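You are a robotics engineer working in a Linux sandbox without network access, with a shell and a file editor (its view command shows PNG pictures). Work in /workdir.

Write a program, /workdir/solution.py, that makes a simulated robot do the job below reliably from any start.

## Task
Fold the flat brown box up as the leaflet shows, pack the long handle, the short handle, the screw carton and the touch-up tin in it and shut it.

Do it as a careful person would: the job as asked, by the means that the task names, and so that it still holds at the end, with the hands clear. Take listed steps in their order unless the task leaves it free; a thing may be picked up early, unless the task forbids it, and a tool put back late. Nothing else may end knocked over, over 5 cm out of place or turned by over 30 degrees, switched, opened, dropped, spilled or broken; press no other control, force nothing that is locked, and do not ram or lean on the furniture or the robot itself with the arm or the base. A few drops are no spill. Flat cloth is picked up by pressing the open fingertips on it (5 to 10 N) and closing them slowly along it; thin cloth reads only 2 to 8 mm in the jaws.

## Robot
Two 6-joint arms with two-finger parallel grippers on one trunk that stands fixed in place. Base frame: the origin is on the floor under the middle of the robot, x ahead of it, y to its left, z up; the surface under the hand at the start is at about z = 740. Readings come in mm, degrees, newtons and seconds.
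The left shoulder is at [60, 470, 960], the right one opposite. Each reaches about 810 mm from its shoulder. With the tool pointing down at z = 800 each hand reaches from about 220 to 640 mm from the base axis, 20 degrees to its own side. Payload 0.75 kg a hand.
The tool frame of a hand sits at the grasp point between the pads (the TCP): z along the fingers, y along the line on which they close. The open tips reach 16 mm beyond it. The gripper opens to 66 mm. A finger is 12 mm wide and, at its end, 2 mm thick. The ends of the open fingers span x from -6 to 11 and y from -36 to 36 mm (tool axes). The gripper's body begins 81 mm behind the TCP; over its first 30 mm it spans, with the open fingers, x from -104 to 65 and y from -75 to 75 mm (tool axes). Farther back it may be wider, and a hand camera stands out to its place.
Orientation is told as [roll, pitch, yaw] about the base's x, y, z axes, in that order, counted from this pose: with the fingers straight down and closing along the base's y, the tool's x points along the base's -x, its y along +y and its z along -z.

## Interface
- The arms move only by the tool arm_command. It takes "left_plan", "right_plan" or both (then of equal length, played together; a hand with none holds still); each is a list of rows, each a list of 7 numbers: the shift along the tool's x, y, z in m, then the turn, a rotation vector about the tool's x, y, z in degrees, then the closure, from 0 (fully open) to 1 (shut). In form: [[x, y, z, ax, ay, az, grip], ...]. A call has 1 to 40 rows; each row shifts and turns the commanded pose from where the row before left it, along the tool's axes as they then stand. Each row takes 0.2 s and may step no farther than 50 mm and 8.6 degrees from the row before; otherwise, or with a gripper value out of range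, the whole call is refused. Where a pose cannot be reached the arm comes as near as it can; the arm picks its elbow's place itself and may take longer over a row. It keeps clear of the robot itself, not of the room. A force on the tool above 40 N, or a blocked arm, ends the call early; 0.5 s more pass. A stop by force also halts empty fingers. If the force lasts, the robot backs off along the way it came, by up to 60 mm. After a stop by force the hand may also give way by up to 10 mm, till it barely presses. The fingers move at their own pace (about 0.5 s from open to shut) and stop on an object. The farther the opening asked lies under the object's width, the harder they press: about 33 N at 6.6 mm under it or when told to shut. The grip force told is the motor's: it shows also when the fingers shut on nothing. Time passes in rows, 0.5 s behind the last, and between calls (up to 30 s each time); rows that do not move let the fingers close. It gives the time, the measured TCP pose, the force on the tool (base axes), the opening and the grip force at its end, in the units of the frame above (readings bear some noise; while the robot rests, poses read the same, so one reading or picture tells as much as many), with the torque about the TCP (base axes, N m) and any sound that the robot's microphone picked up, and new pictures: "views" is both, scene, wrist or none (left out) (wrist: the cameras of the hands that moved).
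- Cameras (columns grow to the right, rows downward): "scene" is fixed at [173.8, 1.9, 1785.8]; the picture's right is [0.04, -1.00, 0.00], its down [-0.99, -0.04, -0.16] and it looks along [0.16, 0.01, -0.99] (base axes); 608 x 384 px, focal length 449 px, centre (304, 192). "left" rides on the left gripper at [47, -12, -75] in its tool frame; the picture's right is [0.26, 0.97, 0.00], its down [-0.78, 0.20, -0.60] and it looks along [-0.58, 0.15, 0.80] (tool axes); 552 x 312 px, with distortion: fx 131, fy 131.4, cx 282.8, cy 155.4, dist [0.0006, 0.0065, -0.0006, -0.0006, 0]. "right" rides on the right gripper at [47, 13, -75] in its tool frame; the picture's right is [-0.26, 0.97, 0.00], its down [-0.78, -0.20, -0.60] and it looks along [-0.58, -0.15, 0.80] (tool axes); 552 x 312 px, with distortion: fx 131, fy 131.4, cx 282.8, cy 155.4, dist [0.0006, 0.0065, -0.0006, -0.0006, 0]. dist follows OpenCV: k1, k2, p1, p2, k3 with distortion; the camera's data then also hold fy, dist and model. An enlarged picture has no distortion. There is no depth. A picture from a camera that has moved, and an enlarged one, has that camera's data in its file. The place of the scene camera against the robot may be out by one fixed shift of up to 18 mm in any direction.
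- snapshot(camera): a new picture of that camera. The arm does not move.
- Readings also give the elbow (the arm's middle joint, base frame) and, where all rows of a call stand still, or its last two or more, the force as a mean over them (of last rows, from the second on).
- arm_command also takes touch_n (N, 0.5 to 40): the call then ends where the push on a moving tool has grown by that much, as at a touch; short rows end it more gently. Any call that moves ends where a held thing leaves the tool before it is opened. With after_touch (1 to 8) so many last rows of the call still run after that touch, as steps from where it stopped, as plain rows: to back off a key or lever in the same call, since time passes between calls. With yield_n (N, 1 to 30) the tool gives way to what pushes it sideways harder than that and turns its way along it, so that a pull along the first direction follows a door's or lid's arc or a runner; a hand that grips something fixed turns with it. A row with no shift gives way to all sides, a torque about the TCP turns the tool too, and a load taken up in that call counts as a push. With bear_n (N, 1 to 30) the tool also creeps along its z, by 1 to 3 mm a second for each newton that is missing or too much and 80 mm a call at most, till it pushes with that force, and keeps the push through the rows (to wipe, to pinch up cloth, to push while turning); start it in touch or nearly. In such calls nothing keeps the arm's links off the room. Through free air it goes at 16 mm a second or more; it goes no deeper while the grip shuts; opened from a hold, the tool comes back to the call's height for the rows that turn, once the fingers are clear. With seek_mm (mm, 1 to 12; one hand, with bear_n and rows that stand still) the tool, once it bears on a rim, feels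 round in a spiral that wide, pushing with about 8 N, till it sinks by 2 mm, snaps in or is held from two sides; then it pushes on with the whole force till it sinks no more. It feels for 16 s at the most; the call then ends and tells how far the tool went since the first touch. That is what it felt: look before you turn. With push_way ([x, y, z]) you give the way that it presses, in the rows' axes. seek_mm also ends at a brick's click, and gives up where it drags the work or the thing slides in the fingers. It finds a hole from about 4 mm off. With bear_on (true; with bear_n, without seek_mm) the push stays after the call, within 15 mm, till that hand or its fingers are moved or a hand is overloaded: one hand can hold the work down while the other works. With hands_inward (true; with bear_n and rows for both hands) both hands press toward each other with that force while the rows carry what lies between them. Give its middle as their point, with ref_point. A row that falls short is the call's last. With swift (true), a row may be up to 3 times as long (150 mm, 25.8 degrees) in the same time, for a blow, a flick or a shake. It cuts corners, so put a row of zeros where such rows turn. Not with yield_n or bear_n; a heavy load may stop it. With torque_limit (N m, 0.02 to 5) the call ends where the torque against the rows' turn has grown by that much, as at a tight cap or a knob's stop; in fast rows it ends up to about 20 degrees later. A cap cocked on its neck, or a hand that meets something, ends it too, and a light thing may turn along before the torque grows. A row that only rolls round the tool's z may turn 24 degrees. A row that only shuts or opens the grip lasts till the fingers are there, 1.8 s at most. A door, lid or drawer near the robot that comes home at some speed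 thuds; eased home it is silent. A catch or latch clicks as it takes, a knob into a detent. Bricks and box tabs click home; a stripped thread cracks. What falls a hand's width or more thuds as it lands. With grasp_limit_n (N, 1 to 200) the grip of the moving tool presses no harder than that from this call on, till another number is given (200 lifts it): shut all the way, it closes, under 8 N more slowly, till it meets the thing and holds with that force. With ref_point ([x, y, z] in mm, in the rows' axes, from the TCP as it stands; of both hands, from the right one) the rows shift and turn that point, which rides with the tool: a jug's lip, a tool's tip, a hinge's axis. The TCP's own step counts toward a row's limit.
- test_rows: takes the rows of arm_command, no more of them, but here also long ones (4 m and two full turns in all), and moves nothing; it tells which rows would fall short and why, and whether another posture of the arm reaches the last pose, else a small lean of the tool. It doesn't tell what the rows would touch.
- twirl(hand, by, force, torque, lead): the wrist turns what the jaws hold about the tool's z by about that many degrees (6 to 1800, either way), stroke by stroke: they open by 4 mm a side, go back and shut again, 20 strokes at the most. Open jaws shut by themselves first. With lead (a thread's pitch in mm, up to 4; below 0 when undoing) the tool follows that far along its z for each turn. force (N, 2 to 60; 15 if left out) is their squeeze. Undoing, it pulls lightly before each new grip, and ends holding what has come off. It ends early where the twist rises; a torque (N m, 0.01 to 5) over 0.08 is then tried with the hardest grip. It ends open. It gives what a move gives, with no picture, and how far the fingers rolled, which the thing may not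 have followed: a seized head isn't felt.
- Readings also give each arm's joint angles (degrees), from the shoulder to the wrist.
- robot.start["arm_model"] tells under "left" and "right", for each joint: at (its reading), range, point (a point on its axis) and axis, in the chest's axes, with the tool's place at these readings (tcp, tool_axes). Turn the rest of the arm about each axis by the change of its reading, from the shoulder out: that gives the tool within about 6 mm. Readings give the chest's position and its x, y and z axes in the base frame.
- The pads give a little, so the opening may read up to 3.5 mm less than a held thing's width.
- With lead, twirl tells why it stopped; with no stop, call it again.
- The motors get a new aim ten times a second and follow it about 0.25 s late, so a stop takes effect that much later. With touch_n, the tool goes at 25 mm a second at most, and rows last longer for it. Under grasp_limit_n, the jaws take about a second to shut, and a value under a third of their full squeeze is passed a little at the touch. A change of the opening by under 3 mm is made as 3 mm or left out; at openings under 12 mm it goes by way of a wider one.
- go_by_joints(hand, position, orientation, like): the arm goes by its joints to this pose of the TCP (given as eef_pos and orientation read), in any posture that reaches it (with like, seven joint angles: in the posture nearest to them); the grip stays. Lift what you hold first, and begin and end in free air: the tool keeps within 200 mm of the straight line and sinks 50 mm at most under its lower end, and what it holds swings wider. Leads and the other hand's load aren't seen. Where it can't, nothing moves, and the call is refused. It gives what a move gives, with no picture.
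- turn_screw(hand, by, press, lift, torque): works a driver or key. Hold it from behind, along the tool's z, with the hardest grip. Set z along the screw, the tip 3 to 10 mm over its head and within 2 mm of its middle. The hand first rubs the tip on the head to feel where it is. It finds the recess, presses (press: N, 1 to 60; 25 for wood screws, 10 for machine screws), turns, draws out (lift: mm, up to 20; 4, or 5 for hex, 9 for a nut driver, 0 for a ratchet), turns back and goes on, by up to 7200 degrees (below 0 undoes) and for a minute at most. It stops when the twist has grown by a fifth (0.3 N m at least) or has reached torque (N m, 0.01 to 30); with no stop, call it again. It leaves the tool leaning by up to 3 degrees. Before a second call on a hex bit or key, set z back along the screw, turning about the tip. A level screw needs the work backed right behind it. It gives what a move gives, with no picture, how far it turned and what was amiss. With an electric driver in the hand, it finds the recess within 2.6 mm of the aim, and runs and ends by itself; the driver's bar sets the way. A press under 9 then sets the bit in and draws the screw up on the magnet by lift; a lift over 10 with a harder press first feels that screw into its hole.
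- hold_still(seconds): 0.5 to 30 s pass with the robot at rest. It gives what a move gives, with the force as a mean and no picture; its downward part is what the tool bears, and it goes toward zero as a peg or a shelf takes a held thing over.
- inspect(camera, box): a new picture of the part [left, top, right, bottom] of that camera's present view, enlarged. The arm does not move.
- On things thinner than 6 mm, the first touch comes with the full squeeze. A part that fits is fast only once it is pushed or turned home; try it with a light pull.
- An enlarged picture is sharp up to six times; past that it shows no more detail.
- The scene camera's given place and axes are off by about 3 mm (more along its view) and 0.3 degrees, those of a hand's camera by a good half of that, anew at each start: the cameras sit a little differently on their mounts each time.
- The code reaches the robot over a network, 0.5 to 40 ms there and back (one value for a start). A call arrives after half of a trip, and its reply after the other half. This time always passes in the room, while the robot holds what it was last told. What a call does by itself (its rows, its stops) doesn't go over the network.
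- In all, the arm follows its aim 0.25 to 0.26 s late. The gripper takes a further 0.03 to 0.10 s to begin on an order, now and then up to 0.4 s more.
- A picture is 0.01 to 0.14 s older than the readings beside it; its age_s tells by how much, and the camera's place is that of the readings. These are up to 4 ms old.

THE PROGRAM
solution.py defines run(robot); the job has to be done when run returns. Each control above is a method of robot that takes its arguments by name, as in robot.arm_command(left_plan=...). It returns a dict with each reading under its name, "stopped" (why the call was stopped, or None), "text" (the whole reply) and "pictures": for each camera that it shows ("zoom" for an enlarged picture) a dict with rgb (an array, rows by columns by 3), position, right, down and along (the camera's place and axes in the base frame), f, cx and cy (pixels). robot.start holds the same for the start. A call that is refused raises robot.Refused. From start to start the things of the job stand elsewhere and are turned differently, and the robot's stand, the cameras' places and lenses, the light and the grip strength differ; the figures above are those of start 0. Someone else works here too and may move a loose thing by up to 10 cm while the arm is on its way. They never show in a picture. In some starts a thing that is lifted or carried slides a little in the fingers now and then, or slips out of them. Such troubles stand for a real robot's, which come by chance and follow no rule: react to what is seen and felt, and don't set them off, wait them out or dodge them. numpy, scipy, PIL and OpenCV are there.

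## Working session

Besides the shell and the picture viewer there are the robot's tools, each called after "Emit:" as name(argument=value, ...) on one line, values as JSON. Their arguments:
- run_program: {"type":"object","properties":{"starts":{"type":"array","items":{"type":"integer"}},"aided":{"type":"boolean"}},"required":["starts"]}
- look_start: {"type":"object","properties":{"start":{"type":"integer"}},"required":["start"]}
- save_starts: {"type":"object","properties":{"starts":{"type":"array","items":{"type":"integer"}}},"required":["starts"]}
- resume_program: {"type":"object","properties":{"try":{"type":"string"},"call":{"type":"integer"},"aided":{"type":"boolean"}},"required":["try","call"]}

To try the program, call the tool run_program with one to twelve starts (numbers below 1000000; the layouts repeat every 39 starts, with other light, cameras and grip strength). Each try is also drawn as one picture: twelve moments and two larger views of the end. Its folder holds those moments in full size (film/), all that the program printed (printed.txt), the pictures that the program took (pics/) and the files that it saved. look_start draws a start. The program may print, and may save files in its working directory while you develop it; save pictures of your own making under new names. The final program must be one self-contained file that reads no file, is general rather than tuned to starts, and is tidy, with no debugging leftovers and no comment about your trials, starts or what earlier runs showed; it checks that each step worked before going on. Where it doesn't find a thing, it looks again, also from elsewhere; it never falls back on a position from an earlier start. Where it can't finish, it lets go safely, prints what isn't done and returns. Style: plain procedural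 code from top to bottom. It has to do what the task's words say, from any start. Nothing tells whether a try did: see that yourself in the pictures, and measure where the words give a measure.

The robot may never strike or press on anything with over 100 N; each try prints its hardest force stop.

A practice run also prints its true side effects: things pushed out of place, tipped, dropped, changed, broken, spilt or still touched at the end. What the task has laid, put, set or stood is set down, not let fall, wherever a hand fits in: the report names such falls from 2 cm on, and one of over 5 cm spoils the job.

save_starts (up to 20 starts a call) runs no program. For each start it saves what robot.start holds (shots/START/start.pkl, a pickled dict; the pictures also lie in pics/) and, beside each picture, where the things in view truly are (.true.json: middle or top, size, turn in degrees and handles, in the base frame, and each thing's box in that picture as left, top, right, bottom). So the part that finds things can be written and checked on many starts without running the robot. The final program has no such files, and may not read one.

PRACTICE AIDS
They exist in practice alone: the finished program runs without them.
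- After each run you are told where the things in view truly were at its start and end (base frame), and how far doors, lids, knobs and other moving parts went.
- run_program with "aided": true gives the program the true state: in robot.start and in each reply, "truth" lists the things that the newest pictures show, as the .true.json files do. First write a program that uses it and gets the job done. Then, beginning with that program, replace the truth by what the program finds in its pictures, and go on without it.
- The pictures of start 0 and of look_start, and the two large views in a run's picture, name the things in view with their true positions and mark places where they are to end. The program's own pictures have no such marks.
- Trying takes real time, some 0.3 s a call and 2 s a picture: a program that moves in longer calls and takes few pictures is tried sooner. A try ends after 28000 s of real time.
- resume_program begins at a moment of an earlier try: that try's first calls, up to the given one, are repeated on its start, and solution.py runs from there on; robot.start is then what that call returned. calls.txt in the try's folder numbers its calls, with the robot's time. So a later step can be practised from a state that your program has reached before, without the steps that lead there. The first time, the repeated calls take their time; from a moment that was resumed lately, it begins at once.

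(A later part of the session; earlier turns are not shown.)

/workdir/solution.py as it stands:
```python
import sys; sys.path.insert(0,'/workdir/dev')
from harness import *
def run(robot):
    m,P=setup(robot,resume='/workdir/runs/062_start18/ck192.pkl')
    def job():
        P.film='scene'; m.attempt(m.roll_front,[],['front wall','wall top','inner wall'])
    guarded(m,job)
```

```bash
cd /workdir && wc -l src/*.py && cat src/a_base.py src/b_arms.py
```

```text
  121 src/a_base.py
  233 src/b_arms.py
  456 src/c_see.py
  221 src/d_parts.py
  386 src/e_fold.py
  119 src/f_run.py
 1536 total
"""Fold the flat mailer box, pack the two handles, the screw carton and the tin in it, and shut it.

Lengths are in mm, angles in degrees, forces in N. The box frame has its origin on the table under the
middle of the box's floor; u runs across the box, away from the robot, and v along it, toward the lid.

The card springs back by nearly half of any fold and is too thin to pinch off the table. So a panel is
first creased by holding it down and tipping the rest of the box up, and then folded well past its angle.
"""
import cv2
import numpy as np
from scipy.ndimage import map_coordinates
from scipy.optimize import least_squares

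TABLE = 740.0
SIDE = {'left': 1, 'right': -1}
END = {-1: 'near', 1: 'far'}

state = {}      # the robot, its last reply, the scene camera's pose and what is known of the table
arms = {}       # for each hand: its calibration, its aim and the pose last commanded
box = {}        # the box's place (x, y, yaw) and the angles of its panels
parts = {}      # the places (x, y, yaw) of the parts that are not packed yet


class Trouble(Exception):
    """A move or a step did not go as planned."""


# ---------------------------------------------------------------- geometry

def rot(x=0.0, y=0.0, z=0.0):
    """The rotation with this rotation vector."""
    return cv2.Rodrigues(np.radians(np.array([x, y, z], float)))[0]


def rotvec(rotation):
    return np.degrees(cv2.Rodrigues(np.ascontiguousarray(rotation))[0].ravel())


def cos_sin(angle):
    return np.cos(np.radians(angle)), np.sin(np.radians(angle))


def placed(place, points):
    """Points of a thing that lies on the table at place (x, y, yaw), in the base frame."""
    return np.asarray(points, float) @ rot(z=place[2]).T + [place[0], place[1], TABLE]


def relative(place, points):
    """The reverse of placed."""
    return (np.asarray(points, float) - [place[0], place[1], TABLE]) @ rot(z=place[2])


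def prism(outline, height):
    return np.array([(x, y, z) for z in (0, height) for x, y in outline], float)


def rectangle(x0, x1, y0, y1):
    return [(x0, y0), (x1, y0), (x1, y1), (x0, y1)]


# ---------------------------------------------------------------- the box and the parts

def cut_blank():
    """For each panel: its parent, a point on its hinge, the hinge's axis, and its shape as it lies flat."""
    panels = {}
    for name, parent, axis, (u0, v0), (u1, v1) in (
            ('floor', None, 0, (101.5, -91.5), (101.5, 91.5)),
            ('front wall', 'floor', -1, (102, -91.5), (102, -139.5)),
            ('wall top', 'front wall', -1, (98.3, -139.5), (98.3, -145.8)),
            ('inner wall', 'wall top', -1, (98.3, -145.8), (95.5, -191.8)),
            ('back wall', 'floor', 1, (101, 91.5), (101, 139.5)),
            ('lid', 'back wall', 1, (97, 139.5), (97, 311.7)),
            ('flap', 'lid', 1, (91.3, 311.7), (80.3, 350.7))):
        panels[name] = (parent, (0, v0, 1.5), (axis, 0, 0), prism([(-u0, v0), (u0, v0), (u1, v1), (-u1, v1)], 3))
    for s, end in END.items():
        for name, parent, hinge, axis, outline in (
                ('side', 'floor', (101.5, 0), (0, -s, 0), rectangle(101.5, 148.7, -88.5, 88.5)),
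                ('front ear', end + ' side', (0, -88.5), (-1, 0, 0),
                 [(104, -147.6), (136.7, -147.6), (146.7, -127.5), (146.7, -88.5), (104, -88.5)]),
                ('back ear', end + ' side', (0, 88.5), (1, 0, 0),
                 [(104, 88.5), (146.7, 88.5), (146.7, 123), (136.7, 143), (104, 143)]),
                ('wing', 'lid', (97, 0), (0, -s, 0),
                 [(97, 145.5), (104, 147), (113, 152.5), (121.5, 162), (129.5, 175), (136.3, 189), (136.3, 289),
                  (97, 304.5)])):
            panels[f'{end} {name}'] = (parent, (s * hinge[0], hinge[1], 1.5), axis,
                                       prism([(s * u, v) for u, v in outline], 3))
    return panels


def handle(length, slot):
    end = length / 2
    blocks = [rectangle(-end, end, 4, 20), rectangle(-end, 16 - end, -20, 4), rectangle(end - 16, end, -20, 4)]
    return dict(solids=[prism(block, 16) for block in blocks], squeeze=25, slot=slot,
                grips=[(x, 12, turn, 16) for x in (0, -14, 14) for turn in (0, 180)])


PANELS = cut_blank()
LEAFLET = np.array([(x, y, z) for y in (-210, 210) for x, z in ((0, 0), (145, 265))])

# A grip is (x, y, turn of the jaws, width) in the part's frame; a slot is (u, v) in the box.
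PARTS = {
    'long handle': handle(144, (0, 56)),
    'short handle': handle(96, (-27, 3)),
    'screw carton': dict(solids=[prism(rectangle(-28, 28, -17, 17), 20)], squeeze=10, slot=(-20, -47),
                         grips=[(0, 0, 0, 34), (0, 0, 180, 34), (0, 0, 90, 56), (0, 0, -90, 56)]),
    'touch-up tin': dict(solids=[prism([18 * np.array(cos_sin(a)) for a in range(0, 360, 20)], 22)], squeeze=15,
                         slot=(56, -20), grips=[(0, 0, turn, 36) for turn in range(0, 360, 30)])}


def box_solids(angles):
    """The panels in the box frame, folded to these angles."""
    frames = {None: (np.eye(3), np.zeros(3))}
    solids = []
    for name, (parent, hinge, axis, shape) in PANELS.items():
        turn = rot(*np.multiply(axis, angles[name]))
        rotation, shift = frames[parent]
        frames[name] = rotation @ turn, rotation @ (hinge - turn @ hinge) + shift
        solids.append(shape @ frames[name][0].T + frames[name][1])
    return solids


# ---------------------------------------------------------------- the arms

DOWN = np.diag([-1.0, 1.0, -1.0])
FLANGE = rot(y=-90) @ DOWN
UPPER_ARM = np.array([59.55, 0, 300])
FOREARM, HAND = 300.0, 199.7
REACH = 587                                             # of the wrist, with the elbow still a little bent
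LOWEST = np.array([-174, -103, 3, -174, -104, -174])
HIGHEST = np.array([174, 69, 177, 174, 125, 174])
STIFFNESS = np.array([130, 180, 350, 80, 200, 20.0])    # N m per radian


def shoulder(hand):
    return np.array([60, 470 * SIDE[hand], 960.0])


def wrist_of(hand, position, rotation):
    """Where the wrist is for this pose of the tool, counted from the shoulder."""
    return position - HAND * rotation[:, 2] - shoulder(hand)


def lowest_corner(rotation, y=0):
    return np.array([np.interp(rotation[2, 0], [-.05, .05], [8, -2]), y, 16])


def leaning(hand, position, rotation):
    """The pose with the hand leaning about its fingertips toward its shoulder, as far as it must to reach."""
    tips = position + rotation @ lowest_corner(rotation)
    for _ in range(35):
        wrist = wrist_of(hand, position, rotation)
        if np.linalg.norm(wrist) < REACH:
            break
        rotation = rotation @ rot(y=np.sign(wrist @ rotation[:, 0]))
        position = tips - rotation @ lowest_corner(rotation)
    return position, rotation


def forward(hand, joints):
    """The TCP's position and rotation for six joint angles."""
    s = -SIDE[hand]
    waist = rot(z=s * joints[0])
    forearm = waist @ rot(y=joints[1] + joints[2] - 90)
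    tool = forearm @ rot(x=s * joints[3]) @ rot(y=joints[4]) @ rot(x=s * joints[5]) @ FLANGE
    return shoulder(hand) + waist @ rot(y=joints[1]) @ UPPER_ARM + FOREARM * forearm[:, 0] + HAND * tool[:, 2], tool


def inverse(hand, position, rotation):
    """The joint angles for a pose, elbow up, or None if it is too far."""
    s = -SIDE[hand]
    wrist = wrist_of(hand, position, rotation)
    upper, span = np.linalg.norm(UPPER_ARM), np.linalg.norm(wrist)
    if not 60 < span < upper + FOREARM - 1:
        return None
    waist, rise = np.degrees([np.arctan2(wrist[1], wrist[0]), np.arcsin(wrist[2] / span)])
    at_shoulder = np.degrees(np.arccos((upper ** 2 + span ** 2 - FOREARM ** 2) / (2 * upper * span)))
    pitch = np.degrees(np.arccos((FOREARM ** 2 + span ** 2 - upper ** 2) / (2 * FOREARM * span))) - rise
    lift = np.degrees(np.arctan2(UPPER_ARM[2], UPPER_ARM[0])) - rise - at_shoulder
    rest = (rot(z=waist) @ rot(y=pitch)).T @ rotation @ FLANGE.T
    roll, bend, twist = np.degrees([np.arctan2(rest[1, 0], -rest[2, 0]), np.arccos(np.clip(rest[0, 0], -1, 1)),
                                    np.arctan2(rest[0, 1], rest[0, 2])])
    return np.array([s * waist, lift, pitch + 90 - lift, s * roll, bend, s * twist])


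def joints_for(hand, position, rotation):
    """What the motors have to read for the tool to be truly at this pose, or None if they cannot."""
    joints = inverse(hand, position, rotation)
    if joints is None:
        return None
    joints = joints - arms[hand]['offsets']
    return joints if (joints > LOWEST).all() and (joints < HIGHEST).all() else None


def read_joints(hand):
    reply = state['reply']
    roll, pitch, yaw = reply[hand + '_orientation']
    return inverse(hand, np.array(reply[hand + '_eef_pos']), rot(z=yaw) @ rot(y=pitch) @ rot(x=roll) @ DOWN)


def true_pose(hand, joints):
    return forward(hand, joints + arms[hand]['offsets'])


def aim(hand):
    return true_pose(hand, arms[hand]['joints'])


def gap_of(hand):
    return state['reply'][hand + '_finger_gap']


def lag_of(hand):
    """How far the tool is from its aim, in the box's axes."""
    return (true_pose(hand, read_joints(hand))[0] - aim(hand)[0]) @ rot(z=box['place'][2])


def play_and_sag(joints):
    """By how much each soft joint trails its command, from friction and from the arm's weight."""
    (c, s), forearm = cos_sin(joints[1]), cos_sin(joints[1] + joints[2])[1]
    tool = forward('right', np.r_[0, joints[1:]])[1][0, 2]
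    load = (UPPER_ARM[0] * c + UPPER_ARM[2] * s + 180 * forearm + 50 * tool) / 400
    return np.array([.19, .48 + .7 * load, .45, .2, .22, .2]), np.array([-.09, -1.5 * load, -.2, .28, -.23, -.08])


def next_row(hand, joints, gap, push):
    """The row that brings the soft arm to these joint angles and makes it press with the force push."""
    arm = arms[hand]
    play, sag = play_and_sag(joints)
    strain = np.zeros(6)
    if push.any():
        here = forward(hand, joints)[0]
        levers = np.array([forward(hand, joints + .01 * unit)[0] - here for unit in np.eye(6)]) / np.radians(10)
        strain = np.degrees(levers @ push / STIFFNESS)
    lead = np.clip(arm['lead'] + 3 * (joints - arm['joints']) + 1.5 * (strain - arm['strain']), -play, play)
    position, rotation = forward(hand, joints + strain + lead + sag)
    start, axes = arm['command']
    shift, turn = (position - start) @ axes, rotvec(axes.T @ rotation)
    share = 1 / max(1, np.linalg.norm(shift) / 49, np.linalg.norm(turn) / 8.5)
    arm.update(joints=joints, gap=gap, push=push, strain=strain, lead=lead,
               command=(start + axes @ shift * share, axes @ rot(*turn * share)))
    return [float(x) for x in (*shift * share / 1000, *turn * share, np.clip(1 - gap / 66, 0, 1))]


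def come_to_rest(hand, joints, command):
    arms[hand].update(joints=joints, command=command, lead=np.zeros(6), strain=np.zeros(6), push=np.zeros(3))


def lay_track(ways, step, turn):
    """Cut the hands' ways into rows of (joints, gap, push); a hand whose way is shorter waits at its end."""
    last = {hand: (*aim(hand), arms[hand]['gap'], arms[hand]['push']) for hand in ways}
    track = []
    for i in range(max(len(way) for way in ways.values())):
        goal, ends, count = {}, {}, 1
        for hand, way in ways.items():
            position, rotation, gap, push = way[min(i, len(way) - 1)]
            goal[hand] = *leaning(hand, position, rotation), gap, push
            ends[hand] = [inverse(hand, *point[:2]) for point in (last[hand], goal[hand])]
            if ends[hand][1] is None:
                raise Trouble(f'the {hand} hand cannot reach that far')
            angle = np.linalg.norm(rotvec(last[hand][1].T @ goal[hand][1]))
            twist = abs(ends[hand][1][5] - ends[hand][0][5])
            count = max(count, np.linalg.norm(goal[hand][0] - last[hand][0]) / step,
                        (angle if twist < 170 else twist + 60) / turn,
                        np.linalg.norm(goal[hand][3] - last[hand][3]) / 5 - .999)
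        for share in np.linspace(0, 1, int(np.ceil(count)) + 1)[1:]:
            track.append({})
            for hand in ways:
                position, gap, push = (last[hand][k] + (goal[hand][k] - last[hand][k]) * share for k in (0, 2, 3))
                rotation = forward(hand, ends[hand][0] + (ends[hand][1] - ends[hand][0]) * share)[1]
                joints = joints_for(hand, position, rotation)
                if joints is None:
                    raise Trouble(f'the {hand} hand cannot go that way')
                track[-1][hand] = joints, gap, push
        last = goal
    return track


def go(left=(), right=(), step=25, turn=6, rubbing=False, **options):
    """Lead the hands through their waypoints (position, rotation, gap, push).

    With rubbing, card is meant to slide through the jaws, so a stop for a thing leaving the tool is passed over.
    """
    ways = {hand: way for hand, way in (('left', left), ('right', right)) if way}
    track = lay_track(ways, step, turn)
    while track:
        rows = {hand + '_plan': [next_row(hand, *point[hand]) for point in track[:40]] for hand in ways}
        reply = state['reply'] = state['robot'].arm_command(**rows, **options)
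        stop, done = reply['stopped'], 40
        if stop or 'out of reach' in reply['text']:
            state['adrift'] = True
            for hand in SIDE:
                joints = read_joints(hand)
                come_to_rest(hand, joints, forward(hand, joints + play_and_sag(joints)[1]))
            if not (rubbing and stop and 'held thing' in stop):
                raise Trouble(stop or 'a pose was out of reach')
            done = min(max(1, int(stop.split()[3]) - 1), max(1, len(track) - 1))
        state['clicks'] += str(reply.get('heard')).count('click')
        track = track[done:]


def swing(hand, position, rotation):
    """Go to a pose in free air by the joints, which also makes the commanded pose known exactly."""
    joints = joints_for(hand, *leaning(hand, position, rotation))
    if joints is None:
        raise Trouble(f'the {hand} hand cannot reach that pose')
    position, rotation = forward(hand, joints)
    turned = rotation @ DOWN
    angles = np.degrees([np.arctan2(turned[2, 1], turned[2, 2]), -np.arcsin(turned[2, 0]),
                         np.arctan2(turned[1, 0], turned[0, 0])])
    state['reply'] = state['robot'].go_by_joints(hand=hand, position=position.tolist(), orientation=angles.tolist(),
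                                                 like=np.insert(joints, 2, 0).tolist())
    come_to_rest(hand, joints, (position, rotation))


def waypoint(point, rotation, finger=0, gap=0, push=(0, 0, 0), place=None):
    """The waypoint that puts a fingertip's lowest corner at a point; all is given in the frame of the box (or place).

    finger is 1 or -1 for the pad on that side of the tool's y, 0 for the middle between the pads.
    """
    place = box['place'] if place is None else place
    axes = rot(z=place[2])
    return placed(place, point - rotation @ lowest_corner(rotation, finger * gap / 2)), axes @ rotation, gap, axes @ push


def across(hand, point, tilt=0, lean=25, finger=0, gap=0, push=(0, 0, 0)):
    """A waypoint with the jaws closing along u. The hand tilts toward +u and leans toward its own shoulder."""
    s = SIDE[hand]
    return waypoint(point, rot(y=tilt) @ rot(x=-s * lean) @ rot(z=-s * 90) @ DOWN, s * finger, gap, push)


def along(point, tilt=0, finger=0, gap=0, push=(0, 0, 0)):
    """A waypoint with the jaws closing along v. The hand tilts toward +v."""
    return waypoint(point, rot(x=-tilt) @ DOWN, finger, gap, push)


def stay(hand, gap=None, push=(0, 0, 0), rise=0):
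    """A waypoint at the hand's present aim, or above it."""
    position, rotation = aim(hand)
    return position + [0, 0, rise], rotation, arms[hand]['gap'] if gap is None else gap, rot(z=box['place'][2]) @ push


def let_go():
    """After trouble: loosen whatever is held and take the hands straight up."""
    for rise in (0, 30, 30, 40):
        for hand in SIDE:
            holding = state['reply'][hand + '_grasp_force'] > 3 and gap_of(hand) > 1
            gap = min(66, gap_of(hand) + 20) if holding else arms[hand]['gap']
            if aim(hand)[0][2] < TABLE + 230:
                try:
                    go(**{hand: [stay(hand, gap, rise=rise)] * 2}, step=10, rubbing=True, grasp_limit_n=200)
                except Trouble as trouble:
                    print(f'While letting go: {trouble}')
```

```bash
cd /workdir && cat src/e_fold.py
```

```text
# ---------------------------------------------------------------- placing the box

def room_beyond(place):
    """How much farther out than this place the box and the fingers round it could lie and not meet the leaflet."""
    u, v, _ = relative(place, GRID[state['leaflet']][::7]).T
    half = np.interp(v, [-200, -150, 150, 160, 300, 360], [105, 158, 158, 146, 146, 90])
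    return (u - half)[(v > -200) & (v < 360)].min(initial=1e3)


def work_place(y):
    """Where the box should lie at this y: between the trunk and the leaflet, and turned only if that makes room."""
    def merit(place):
        return 3 * min(room_beyond(place), 0) + min(place[0], 386) + place[0] / 10 - 1.2 * abs(place[2])

    return np.array(max(((x, y, yaw) for x in range(370, 397, 2) for yaw in range(-9, 10)), key=merit), float)


def off_place():
    """Whether the box lies too far from its work place to be worked on."""
    place, goal = box['place'], box['work place']
    return ((abs(place - goal) > [13, 25, 5]).any() or place[0] < 367
            or room_beyond(place) < min(room_beyond(goal), 0) - 4)


def fingertip(hand, place, spot, push):
    """A waypoint for the shut fingertips at a spot on the box, leaning toward the shoulder as far as needed."""
    point = placed(place, spot)
    bearing = np.degrees(np.arctan2(*(point - shoulder(hand))[1::-1]))
    lean = np.degrees(np.arcsin(np.clip((np.linalg.norm((point - shoulder(hand))[:2]) - 560) / 216, .15, .75)))
    rotation = rot(z=bearing) @ rot(y=-lean) @ DOWN
    return waypoint(point - [0, 0, TABLE], rotation, 0, 0, push, place=(0, 0, 0))


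def slide_blank():
    """Press the box down with a fingertip of each hand and slide it to its work place."""
    start, goal, spots = box['place'], box['work place'], {}
    for hand, v in (('left', 240), ('right', -115 if box['angles']['front wall'] < 5 else -35)):
        u = min(range(-80, 81, 10), key=lambda u: abs(placed(start, [u, v, 0])[0] - 370) + abs(u) / 4)
        spots[hand] = np.array([u, v, 3.0])

    def both(place, rise=0, press=0, drag=0):
        ways = {}
        for hand, spot in spots.items():
            travel = placed(goal, spot) - placed(start, spot)
            push = drag * travel / max(np.linalg.norm(travel), 10) - [0, 0, press]
            ways[hand] = fingertip(hand, place, spot + [0, 0, rise], push)
        return ways

    def follow(points, **options):
        go([point['left'] for point in points], [point['right'] for point in points], **options)

    follow([both(start, 80), both(start, 30), both(start, 8)], step=20, turn=8)
    follow([both(start), both(start, 0, 8)], step=3)
    follow([both(start + (goal - start) * share, 0, 8, 3) for share in np.linspace(0, 1, 6)] + [both(goal, 0, 8, 3)] * 3, step=8)
    follow([both(goal, 0, 4), both(goal), both(goal, 15), both(goal, 70)], step=15)
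    box['place'] = goal


def front_wall_grip(gap, rise=0, push=(0, 0, 0)):
    return along([0, -88, 22 + rise], gap=gap, push=push)


def carry_tray():
    """Take the folded tray by its front wall and slide it to its work place."""
    go(right=[front_wall_grip(44, 60), front_wall_grip(44)] + [front_wall_grip(0)] * 3, step=15)
    box['place'] = box['work place']
    go(right=[front_wall_grip(0)] * 2 + [front_wall_grip(44)] * 2 + [front_wall_grip(44, 60)], step=12)


# ---------------------------------------------------------------- sides and wings

def crease_near_side():
    """The right hand holds the near side down while a left fingertip lifts the opposite edge of the flat box."""
    def hold(rise, push=(0, 0, 0)):
        return across('right', [-110, 30, 3 + rise], 2, 28, push=push)

    def edge(angle, away=0, rise=0, push=(0, 0, 0)):
        (c, s), length = cos_sin(angle), 250.2 + away
        return across('left', [length * c + 1.5 * s - 101.5, 30, 1.5 + length * s - 1.5 * c + rise], 5 - .45 * angle, 28,
                      1, 66, push)

    def lift(angle, force):
        c, s = cos_sin(angle)
        return edge(angle, push=force * np.array([-c - .29 * s, 0, .29 * c - s]))

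    firm = hold(0, (5, 0, -16))
    go([edge(0, 5, 70), edge(0, 5, 8)], [hold(70), hold(8)], step=15)
    go([edge(0, 5), edge(0, 5, push=(0, 0, -3)), edge(0, push=(-7, 0, -2))], [hold(0), hold(0, (4, 0, -16)), firm], step=3)
    go([lift(angle, 7) for angle in [*np.linspace(0, 51, 15)[1:], *[51] * 10]], [firm], step=10)
    shares = np.linspace(1, 0, 7)[1:]
    go([lift(25 + 25 * share, 1 + 6 * share) for share in shares] + [edge(25, 15)] * 2 + [edge(10, 15, 30), edge(10, 15, 70)],
       [hold(0, (5 * share, 0, -8 - 8 * share)) for share in shares] + [hold(0, (0, 0, -6)), hold(10), hold(50)], step=15)
    box['angles']['near side'] = 21


def tip_up(grip, hold):
    """Tip the box up by a wall and lower it again, while the other hand holds a panel down.

    grip(angle, gap, rise) and hold(rise, press) give the waypoints of the two hands.
    """
    angles = np.linspace(0, 56, 12)
    return [([grip(0, 44, 70), grip(0, 44, 35), grip(0, 44)], [hold(70), hold(8), hold(0)]),
            ([grip(0, 44), grip(0), grip(0)], [hold(0, 1)]),
            ([grip(angle) for angle in [*angles[1:], *[56] * 8]], [hold(4 * cos_sin(angle)[1], 1) for angle in angles[1:]]),
            ([grip(angle) for angle in angles[-2::-1]] + [grip(0), grip(0, 40), grip(0, 40, 70)],
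             [hold(np.interp(angle, [0, 25], [14, 3]), np.interp(angle, [20, 40], [0, 1])) for angle in angles[-2::-1]]
             + [hold(20), hold(60), hold(70)])]


def crease_sideways(s, kind):
    """The left hand holds a side or a wing down while the right tips the box up by the opposite side wall."""
    hinge, v, grip_v = {'side': (101.5, 30, 30), 'wing': (97, 225, 20)}[kind]

    def hold(rise, press=0):
        return across('left', [s * (hinge + 9), v, 3 + rise], 4 * s, 20 if kind == 'wing' else 28, push=(0, 0, -9 * press))

    def grip(angle, gap=0, rise=0):
        c, k = cos_sin(angle)
        return across('right', [s * (103 - 204.5 * c + 20 * k), grip_v, 204.5 * k + 20 * c + rise], .7 * s * angle, gap=gap)

    for gripping, holding in tip_up(grip, hold):
        go(holding, gripping, step=12)
    box['angles'][f'{END[s]} {kind}'] = 21


def fold_over(s, kind):
    """Fold a creased side or wing as far inward as it goes, while the other hand anchors the box."""
    hinge, length, v = {'side': (101.5, 47.2, 30), 'wing': (97, 39.3, 200)}[kind]
    pusher, holder = ('right', 'left') if s < 0 else ('left', 'right')

    def pad(angle, away=0, rise=0, force=0):
        (c, k), below = cos_sin(angle), np.interp(angle, [45, 90], [8, 12])
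        radius, drop = (length, below) if angle < 90 else (length - below, 0)
        point = [s * (hinge + radius * c + 1.5 * k + away), v, max(radius * k + 1.5 - 1.5 * c - drop, 5) + rise]
        c, k = cos_sin(max(angle - 90, 0))
        lean = np.interp(angle, [25, 70], [5, 28]) if s < 0 else 28     # upright, the gripper passes over the trunk
        return across(pusher, point, -s * np.interp(angle, [90, 150], [2, -20]), lean, s, 66,
                      (-s * force * c, 0, -force * k))

    def anchor(against=0, rise=0, press=16):
        if s < 0:
            return across(holder, [hinge + 8.5, v, 3 + rise], 0, 28, push=(-.6 * against, 0, -press))
        return across(holder, [-hinge, v, 16 + rise], 2, 28, gap=0 if press else 44, push=(.55 * against, 0, -press / 2))

    go(**{pusher: [pad(16, 9, 70), pad(16, 9, 8)], holder: [anchor(0, 70, 0), anchor(0, 8, 0)]}, step=15)
    go(**{pusher: [pad(16, 9), pad(16, 9), pad(16, 2)], holder: [anchor(0, 0, 0), anchor()]}, step=3)
    force = 8
    for start, end in ((16, 40), (40, 65), (65, 100), (100, 140), (140, 178)):
        angles = np.linspace(start, end, 6)
        go(**{pusher: [pad(angle, force=force) for angle in angles],
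              holder: [anchor(force * cos_sin(max(angle - 90, 0))[0]) for angle in angles]}, step=4)
        c, k = cos_sin(max(end - 90, 0))
        force = np.clip(force + .6 * lag_of(pusher) @ [s * c, 0, k], 3, 14)
    go(**{pusher: [pad(180, force=10)] * 12, holder: [anchor()]})
    go(**{pusher: [pad(angle) for angle in np.linspace(165, 85, 6)]}, step=8)
    go(**{pusher: [pad(85, 20), pad(85, 20, 60)], holder: [anchor(0, 0, 0), anchor(0, 70, 0)]}, step=10)
    box['angles'][f'{END[s]} {kind}'] = 84 if kind == 'side' else 96


def raise_panel(s, kind):
    """Crease a side or a wing if it is still flat, else fold it over."""
    if box['angles'][f'{END[s]} {kind}'] > 11:
        fold_over(s, kind)
    elif s < 0 and kind == 'side':
        crease_near_side()
    else:
        crease_sideways(s, kind)


def floor_hold(hand, u, v, rise, press=0):
    return along([u, v, 3 + rise], 30 * SIDE[hand], push=(0, 0, -press))


# ---------------------------------------------------------------- ears and front wall

def fold_ear(s, which):
    """Sweep an ear inward with one open finger, low down, while the other hand holds the floor."""
    e, pusher, holder = (-1, 'right', 'left') if which == 'front' else (1, 'left', 'right')

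    def pad(angle, rise=0, force=0, away=0):
        (c, k), radius = cos_sin(angle), np.interp(angle, [80, 120], [38, 42])
        behind = np.interp(angle, [0, 90, 130, 170], [2, 7, 8, 10])
        point = [s * (102 - radius * k + behind * c + away), e * (93 + radius * c + behind * k),
                 np.interp(angle, [80, 120], [8, 28]) + rise]
        return across(pusher, point, 5 * s, 24, s, 66, (-s * c * force, -e * k * force, 0))

    holding = [floor_hold(holder, -35 * s, -5 * e, *step) for step in ((70,), (8,), (3,), (0,), (0, 16))]
    go(**{pusher: [pad(0, rise, away=38) for rise in (70, 45, 0)], holder: holding[:3]}, step=15)
    go(**{holder: holding[3:]}, step=3)
    angles = [*np.linspace(0, 90, 9)[1:], *np.linspace(90, 162, 9)]
    go(**{pusher: [pad(0)] + [pad(angle, force=2.5) for angle in angles]}, step=6)
    go(**{pusher: [pad(163, force=2)] * 8 + [pad(150), pad(130), pad(110), pad(100, 45)]}, step=8)
    go(**{holder: holding[3::-1]}, step=15)
    box['angles'][f'{END[s]} {which} ear'] = 88


def pinch_back_ear(s):
    """Pinch a back ear flat against its side, so that it stays out of the back wall's way."""
    def jaws(v, inward, outward, rise=0):
        return across('left', [s * (101.5 + (outward - inward) / 2), v, 16 + rise], -3, 24, gap=max(0, inward + outward))

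    holding = [floor_hold('right', -35 * s, -5, *step) for step in ((70,), (8,), (3,), (0,), (0, 16))]
    go([jaws(118, 36, 18, 70), jaws(118, 36, 18, 50)], holding, step=12)
    sweep = [jaws(118, 36, 18), jaws(95, 36, 18), jaws(80, 34, 16), jaws(67, 26, 11), jaws(57, 15, 6)]
    go(sweep + [jaws(55, 1, -1)] * 12, step=8)
    go(sweep[:1:-1] + [jaws(85, 34, 16, 55)], step=10, rubbing=True)
    go(right=holding[3::-1], step=15)
    box['angles'].update({f'{END[s]} side': 88, f'{END[s]} back ear': 93})


def crease_front():
    """The right hand holds the front wall down while the left tips the box up by its near side."""
    def hold(rise, press=0):
        return floor_hold('right', 0, -101, rise, 14 * press)

    def grip(angle, gap=0, rise=0):
        c, k = cos_sin(angle)
        return across('left', [-104, 120 * c - 21 * k - 88, 120 * k + 21 * c + rise], -3, 35 - angle / 2, gap=gap)

    for gripping, holding in tip_up(grip, hold):
        go(gripping, holding, step=12)
    box['angles']['front wall'] = 22


def roll_front():
    """Push the front wall up, roll the inner wall over the ears and pinch it home; then press its tabs into their slots."""
    def hold(rise, press=0, against=0):
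        return across('left', [-15, 45, 3 + rise], -8, push=(0, -against, -press))

    def inner_pad(v, z, tilt, gap, push=(0, 0, 0)):
        return along([56, v, z], -tilt, 1, gap, push)

    def raising(angle, away=0, rise=0, force=0):
        c, s = cos_sin(angle)
        return inner_pad(-93.5 - 100.3 * c - 1.5 * s - away, 100.3 * s - 8.5 - 1.5 * c + rise,
                         np.interp(angle, [20, 90], [22, 12]), np.interp(angle, [55, 90], [0, 44]), (0, force, 0))

    def backing(angle, away=0, rise=0, force=0):
        c, s = cos_sin(angle)
        return along([56, -93 - 38 * c - away, 38 * s + rise], -30, -1, 58, (0, force, 0))

    def rolling(slope):
        """The pad on the inner wall, when that points this far below the level.

        The jaws keep rubbing it toward its hinge. That holds the wall top up, so that the tabs pass over the floor.
        """
        radius = np.interp(slope, [-90, 0, 55, 90], [36, 38, 31, 33])
        (c, s), (top_c, top_s) = cos_sin(slope), cos_sin(np.interp(slope, [-90, -10], [5, 50]))
        v = -91.5 + 6.3 * top_s + radius * c + np.interp(slope, [-90, 0, 90], [-3.5, 0, 1.5])
        gap = max(44 * (slope < 0), v + np.interp(slope, [0, 12], [102, 92]))
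        force = np.interp(slope, [-90, -50, 0, 25, 60], [4.5, 6, 6.5, 5.5, 0])
        return inner_pad(v, 49.5 + 6.3 * top_c - radius * s + 1.5 * c, np.interp(slope, [30, 70], [12, 0]), gap,
                         (0, -force * min(s, 0), -force * c))

    def pinch(tilt=0, press=0, z=14):
        return along([56, -88, z], tilt, push=(0, 0, -press))

    def ridge(rise, press=0):
        return across('left', [-72, -83, 53 + rise], -13, 22, push=(0, 0, -press))

    start = box['angles']['front wall']
    rolled = box['angles']['wall top'] + box['angles']['inner wall'] > 50
    lift = backing if rolled else raising
    state['clicks'] = 0
    go([hold(70), hold(8), hold(3)], [lift(start - 2, 10, rise) for rise in (60, 10, 0)], step=15)
    go([hold(0), hold(0, 16)], [lift(start - 2, 8), lift(start - 2, 3)], step=3)
    go([hold(0, 16, 2)], [lift(angle, force=4) for angle in np.linspace(start - 2, 90, 11)], step=6)
    for first, last in ((-90, -40), (-40, -15), (-15, 0), (0, 15), (15, 30), (30, 45), (45, 60), (60, 90))[4 * rolled:]:
        box['angles'].update({'front wall': 52, 'wall top': 27 + .3 * first, 'inner wall': 27 + .3 * first})
        go([hold(0, 16, 5 * (last < 0))], [rolling(slope) for slope in np.linspace(first, last, 6)], step=5, rubbing=True)
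    go(right=[pinch()] * 5, step=5, rubbing=True)
    for _ in range(7):
        if gap_of('right') > 12:        # the tabs have stuck on the floor: rocking the jaws lifts them
            go(right=[pinch(5, z=6), pinch(7 - 1.3 * gap_of('right'), z=6)] + [pinch(z=6)] * 4, turn=3, rubbing=True)
    go([hold(0, 10), hold(0), hold(70), ridge(35), ridge(5)], step=15, rubbing=True)
    for press in (16, 20, 24, 27):
        if not state['clicks']:
            go([ridge(2)], [pinch(-5), pinch(), pinch(), pinch()], turn=3, rubbing=True, grasp_limit_n=200)
            go([ridge(0), ridge(0, 8), ridge(0, 8)] + [ridge(0, press)] * 4, [pinch()] * 3 + [pinch(0, 8)],
               step=3, rubbing=True, grasp_limit_n=14)
    if state['clicks']:
        box['angles'].update({'front wall': 90, 'wall top': 80, 'inner wall': 100})
    go([ridge(0), ridge(30), ridge(70)], [pinch()], rubbing=True)
    go(right=[stay('right', 50), stay('right', 50), stay('right', 50, rise=70)], grasp_limit_n=200)


def seat_front():
    """Press the front wall's ridge down, so that the tabs sit deep in their slots."""
    def ridge(rise, press=0):
        return across('right', [0, -89, 52 + rise], 0, 4, push=(0, 0, -press))

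    go(right=[ridge(50), ridge(6)], turn=8)
    go(right=[ridge(0, press) for press in (0, 12, 18, 24) for _ in range(5)], step=3)
    go(right=[ridge(0), ridge(60)], step=15)


# ---------------------------------------------------------------- flap and lid

def fold_flap():
    """The right hand tips the box so that the flap comes off the table; the left takes it and bends it up."""
    def wall(tip, gap=0, rise=0):
        c, k = cos_sin(tip)
        return along([0, 5 * c - 20 * k - 93, 5 * k + 20 * c + rise], -tip, gap=gap)

    def flap(tip, angle, gap=0, away=0, push=(0, 0, 0)):
        (c, k), (flap_c, flap_k) = cos_sin(.92 * tip), cos_sin(angle)
        return along([0, 404.7 * c - 93 + (11 + away) * flap_c, 404.7 * k + 1.5 + (11 + away) * flap_k], 90 - angle,
                     gap=gap, push=push)

    go([along([0, 330, 184], 30, gap=66)], [wall(0, 44, 70), wall(0, 44), wall(0), wall(0)], step=15)
    go([along([0, 400, 184], 45, gap=66), flap(16, 30, 66, 60)], [wall(8), wall(16)], step=20)
    go([flap(16, 30, 66)] * 2 + [flap(16, 30)] * 3, step=10)
    tips = np.linspace(16, 0, 7)[1:]
    go([flap(tip, 75 - tip * 45 / 16) for tip in tips], [wall(tip) for tip in tips], step=10)
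    go([flap(0, angle, push=(0, 0, -3)) for angle in (90, 110, 130, 130, 130, 130, 130)])
    go([flap(0, 105), flap(0, 80), flap(0, 78, 30), flap(0, 78, 30), flap(0, 78, 30, 60)],
       [wall(0), wall(0), wall(0), wall(0, 44), wall(0, 44, 70)], step=12)
    box['angles']['flap'] = 67


def on_lid(back, lid, distance, height):
    """The point (u = 0) at this distance from the lid's hinge and height over its inner face's plane."""
    (back_c, back_s), (c, s) = cos_sin(back), cos_sin(back + lid)
    return np.array([0, 91.5 + 48 * back_c + distance * c - height * s, 1.5 + 48 * back_s + distance * s + height * c])


def crease_lid():
    """Lift the lid by a wing, so that it stays high enough for a finger to get under it."""
    def wing(angle, gap=0, away=0):
        return across('left', on_lid(.85 * angle, .15 * angle, 95, 18 + away) + [-95, 0, 0], 5, 25 - .7 * angle, gap=gap)

    go([wing(0, 40, 70), wing(0, 40), wing(0, 40)], [front_wall_grip(44, 60), front_wall_grip(44), front_wall_grip(0)], step=15)
    go([wing(0)] * 9, [front_wall_grip(0, push=(0, 0, -6))], grasp_limit_n=15)
    go([wing(angle) for angle in [*np.linspace(0, 78, 14)[1:], *[78] * 12]], step=12)
    go([wing(65), wing(50), wing(38), wing(32, 30), wing(32, 30), wing(32, 30, 60)], step=12, grasp_limit_n=200)
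    go(right=[front_wall_grip(0), front_wall_grip(44), front_wall_grip(44), front_wall_grip(44, 60)], step=15)
    box['angles']['back wall'] = 22


def raise_lid():
    """Get a finger behind the lid, push the back wall upright and bend the lid over until it hangs above the tray."""
    def behind(back, lid, distance, away=0):
        point = on_lid(back, lid, distance, -1.5 - away)
        return along([0, point[1], max(point[2], 50)], np.interp(back + lid, [30, 90, 150], [72, 42, 50]))

    back, lid = box['angles']['back wall'], box['angles']['lid']
    go([along([0, 360, 220], 30, gap=0), behind(back, lid, 225, 35), behind(back, lid, 148, 25)],
       [front_wall_grip(44, 60), front_wall_grip(44), front_wall_grip(0)], step=20)
    go([behind(back + (90 - back) * share, lid + 10 * share, np.interp(share, [.4, 1], [148, 95]))
        for share in np.linspace(0, 1, 11)], [front_wall_grip(0, push=(0, 0, -6))], step=10)
    go(right=[front_wall_grip(40), front_wall_grip(40), front_wall_grip(40, 40), along([0, -130, 70], -25, gap=40),
              along([0, -104, 12], -35), along([0, -97, 12], -35)], step=15)
    go([behind(90, angle, 85) for angle in np.linspace(min(lid + 12, 60), 60, 9)], step=8)
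    if lag_of('left')[2] > 15:
        raise Trouble('the lid does not go down')


def tuck_flap():
    """With one right finger on the lid and the other pushing the flap in, shut the lid; the left backs the box."""
    def jaws(ajar, inward, gap, tilt, against=0, press=0, rise=0):
        return along(on_lid(90, 90 - ajar, 172.2 - inward, -1.5) + [0, 0, rise], tilt, 1, gap, (0, against, -press))

    def backing(away, z=38, against=0):
        return along([0, 94 + away, z], 25, push=(0, -against, 0))

    go(right=[along([0, -125, 20], -30), along([0, -125, 150], -10, gap=66), jaws(32, 28, 66, -4, rise=22),
              jaws(32, 28, 66, -4, rise=3), jaws(23, 28, 66, -4)], step=12)
    go([along([0, 45, 125], 45), backing(14, 90), backing(14), backing(2), backing(0)], step=12)
    go(right=[jaws(18, 28, 66, -4)], step=5)
    force = 7
    go([backing(0, against=force)], [jaws(18, 46, 44, -4, force)] * 2, step=3, rubbing=True)
    force = np.clip(force - lag_of('right')[1], 2, 14)
    go([backing(0, against=force)], [jaws(18, 46, 44, -4, force)] * 3 + [jaws(8, 46, 44, -14, force, 2)] * 4,
       step=3, rubbing=True)
    go([backing(0, against=1)], [jaws(7, 46, 66, -6, 0, 3)] * 2, step=3, rubbing=True)
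    go([backing(0, against=3)], [jaws(0, 46, 66, 0, 0, press) for press in (3, 10, 16) for _ in range(3)], step=5, rubbing=True)
    go([backing(6)], [jaws(0, 46, 66, 0), jaws(0, 46, 66, 0, rise=15)], step=5, rubbing=True)
    go([backing(15, 90), backing(60, 160)], [jaws(0, 46, 66, 0, rise=70)], rubbing=True)


def shut_lid():
    raise_lid()
    tuck_flap()
    box['angles'].update({'back wall': 90, 'lid': 90, 'flap': 88, 'near wing': 90, 'far wing': 90})
```

```bash
cd /workdir && cat src/f_run.py; cat dev/sol.sh dev/build.sh; ls dev runs | head -150
```

```text
# ---------------------------------------------------------------- the job

def attempt(action, arguments=(), changed=()):
    """Do something to the box, come clear of it whatever happens, and look at the result."""
    try:
        action(*arguments)
    except Trouble as trouble:
        print(f'{action.__name__}: {trouble}')
        let_go()
    look_at_box(*changed)


def bring_box():
    """Slide the box to its work place, unless it is seen to lie there."""
    for _ in range(3):
        if off_place():
            attempt(carry_tray if box['angles']['front wall'] > 80 else slide_blank)


def fold(panel, least, action, *arguments, tries=3, carrying=()):
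    """Repeat an action until the panel is seen to stand at this angle or more; carrying names others that it bends."""
    for _ in range(tries):
        if box['angles'][panel] < least:
            bring_box()
            attempt(action, arguments, [panel, *carrying])
    if box['angles'][panel] < least:
        raise Trouble(f'the {panel} stays at {box["angles"][panel]:.0f} degrees')


def begin(robot):
    state.clear()
    state.update(robot=robot, reply=robot.start, scene=told_pose(robot.start['pictures']['scene']), adrift=False, clicks=0)
    box.update(place=np.zeros(3), angles=dict.fromkeys(PANELS, 0.0))
    parts.update(dict.fromkeys(PARTS))
    for hand in SIDE:
        position, rotation = forward(hand, read_joints(hand))
        axes, eye = told_pose(robot.start['pictures'][hand])
        arms[hand] = {'offsets': np.zeros(6), 'gap': 66, 'camera axes': rotation.T @ axes, 'camera': (eye - position) @ rotation}
        come_to_rest(hand, read_joints(hand), (position, rotation))


def get_ready():
    for hand, s in SIDE.items():
        swing(hand, np.array([300, s * 450, 1000.0]), rot(z=-s * 90) @ DOWN)
    find_blank()
    if not (calibrate(40) or calibrate(0)):
        raise Trouble('the cameras could not be calibrated on the flat box')
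    survey()
    box['work place'] = work_place(30)
    clear_the_way(swept([box['place'], box['work place']]) | swept([work_place(-50) + [0, 80, 0]]))
    look_at_box()
    bring_box()
    calibrate()
    look_at_box()


def fold_sides():
    for s, end in END.items():
        fold(f'{end} side', 52, raise_panel, s, 'side', tries=5)


def fold_ears():
    for which in ('front', 'back'):
        for s, end in END.items():
            fold(f'{end} {which} ear', 60, fold_ear, s, which)


def fold_front():
    fold('front wall', 12, crease_front)
    fold('front wall', 80, roll_front, carrying=('wall top', 'inner wall'))
    for s in END:
        attempt(pinch_back_ear, [s])


def fold_wings():
    box['work place'] = work_place(-50)
    for s, end in END.items():
        fold(f'{end} wing', 80, raise_panel, s, 'wing', tries=5)


def fold_lid_flap():
    fold('flap', 45, fold_flap)
    attempt(seat_front)


def pack_parts():
    survey()
    for name in PARTS:
        pack(name)
    go(right=[stay('right', 66)], grasp_limit_n=200)
    look_at_box()


def shut_box():
    angles = box['angles']
    for _ in range(5):
        attempt(shut_lid if angles['back wall'] + angles['lid'] > 14 else crease_lid, [], ['back wall', 'lid'])
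        angles = box['angles']
        if angles['back wall'] + angles['lid'] > 168:
            return
    raise Trouble('the lid does not stay shut')


JOB = (('getting the flat box into place', get_ready), ('folding the sides up', fold_sides),
       ('folding the ears in', fold_ears), ('rolling the front wall over', fold_front),
       ('folding the wings up', fold_wings), ('folding the flap up', fold_lid_flap),
       ('packing the parts', pack_parts), ('shutting the lid', shut_box))


def run(robot):
    begin(robot)
    for number, (_, stage) in enumerate(JOB):
        try:
            stage()
        except (Trouble, robot.Refused) as trouble:
            let_go()
            print(f'Stopped: {trouble}. Not done: ' + ', '.join(task for task, _ in JOB[number:]) + '.')
            return
    print('The box is folded, packed and shut.')
#!/bin/sh
# usage: sol.sh "python statements" [resume-ck]
R=None; [ -n "$2" ] && R="'/workdir/$2'"
sh /workdir/dev/build.sh
cat > /workdir/solution.py <<EOT
import sys; sys.path.insert(0,'/workdir/dev')
from harness import *
def run(robot):
    m,P=setup(robot,resume=$R)
    def job():
        $1
    guarded(m,job)
EOT
cd /workdir; cat src/a_base.py src/b_arms.py src/c_see.py src/d_parts.py src/e_fold.py src/f_run.py > dev/main.py; python3 -m py_compile dev/main.py
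dev:
__pycache__
build.sh
cal1.py
cal2.py
calre.py
dry.py
dry2.py
dryall.sh
e1.py
e2.py
ed.py
fr.py
fr2.py
fr3.py
harness.py
kin.py
kp.py
last.sh
leaf.py
lib0.py
main.py
model0.py
mont.py
partre.py
rect.py
rl.sh
sol.sh
steps.py
sum.py
tips.py
tl.py
top.py
x_doubleV.py

runs:
003_start3
004_start21
005_start1
005_start19
006_start3
007_start3
008_start3
009_start3
010_start3
011_start3
012_start3
013_start3
014_start3
015_start3
016_start3
016_start42
016_start81
017_start3
018_start3
019_start3
020_start3
021_start3
022_start3
023_start3
024_start3
025_start3
026_start3
027_start3
028_start3
029_start3
030_start3
031_start3
032_start3
033_start3
034_start3
035_start3
036_start3
037_start3
038_start3
039_start3
040_start3
041_start3
042_start3
043_start3
044_start3
045_start3
046_start3
047_start3
048_start3
049_start3
050_start3
051_start3
052_start3
053_start3
054_start3
055_start3
056_start3
057_start3
058_start0
058_start3
059_start0
059_start3
060_start0
061_start0
062_start10
062_start13
062_start18
062_start26
062_start30
062_start5
063_start30
064_start30
065_start18
066_start18
067_start10
067_start18
067_start30
067_start37
067_start5
067_start8
068_start18
```

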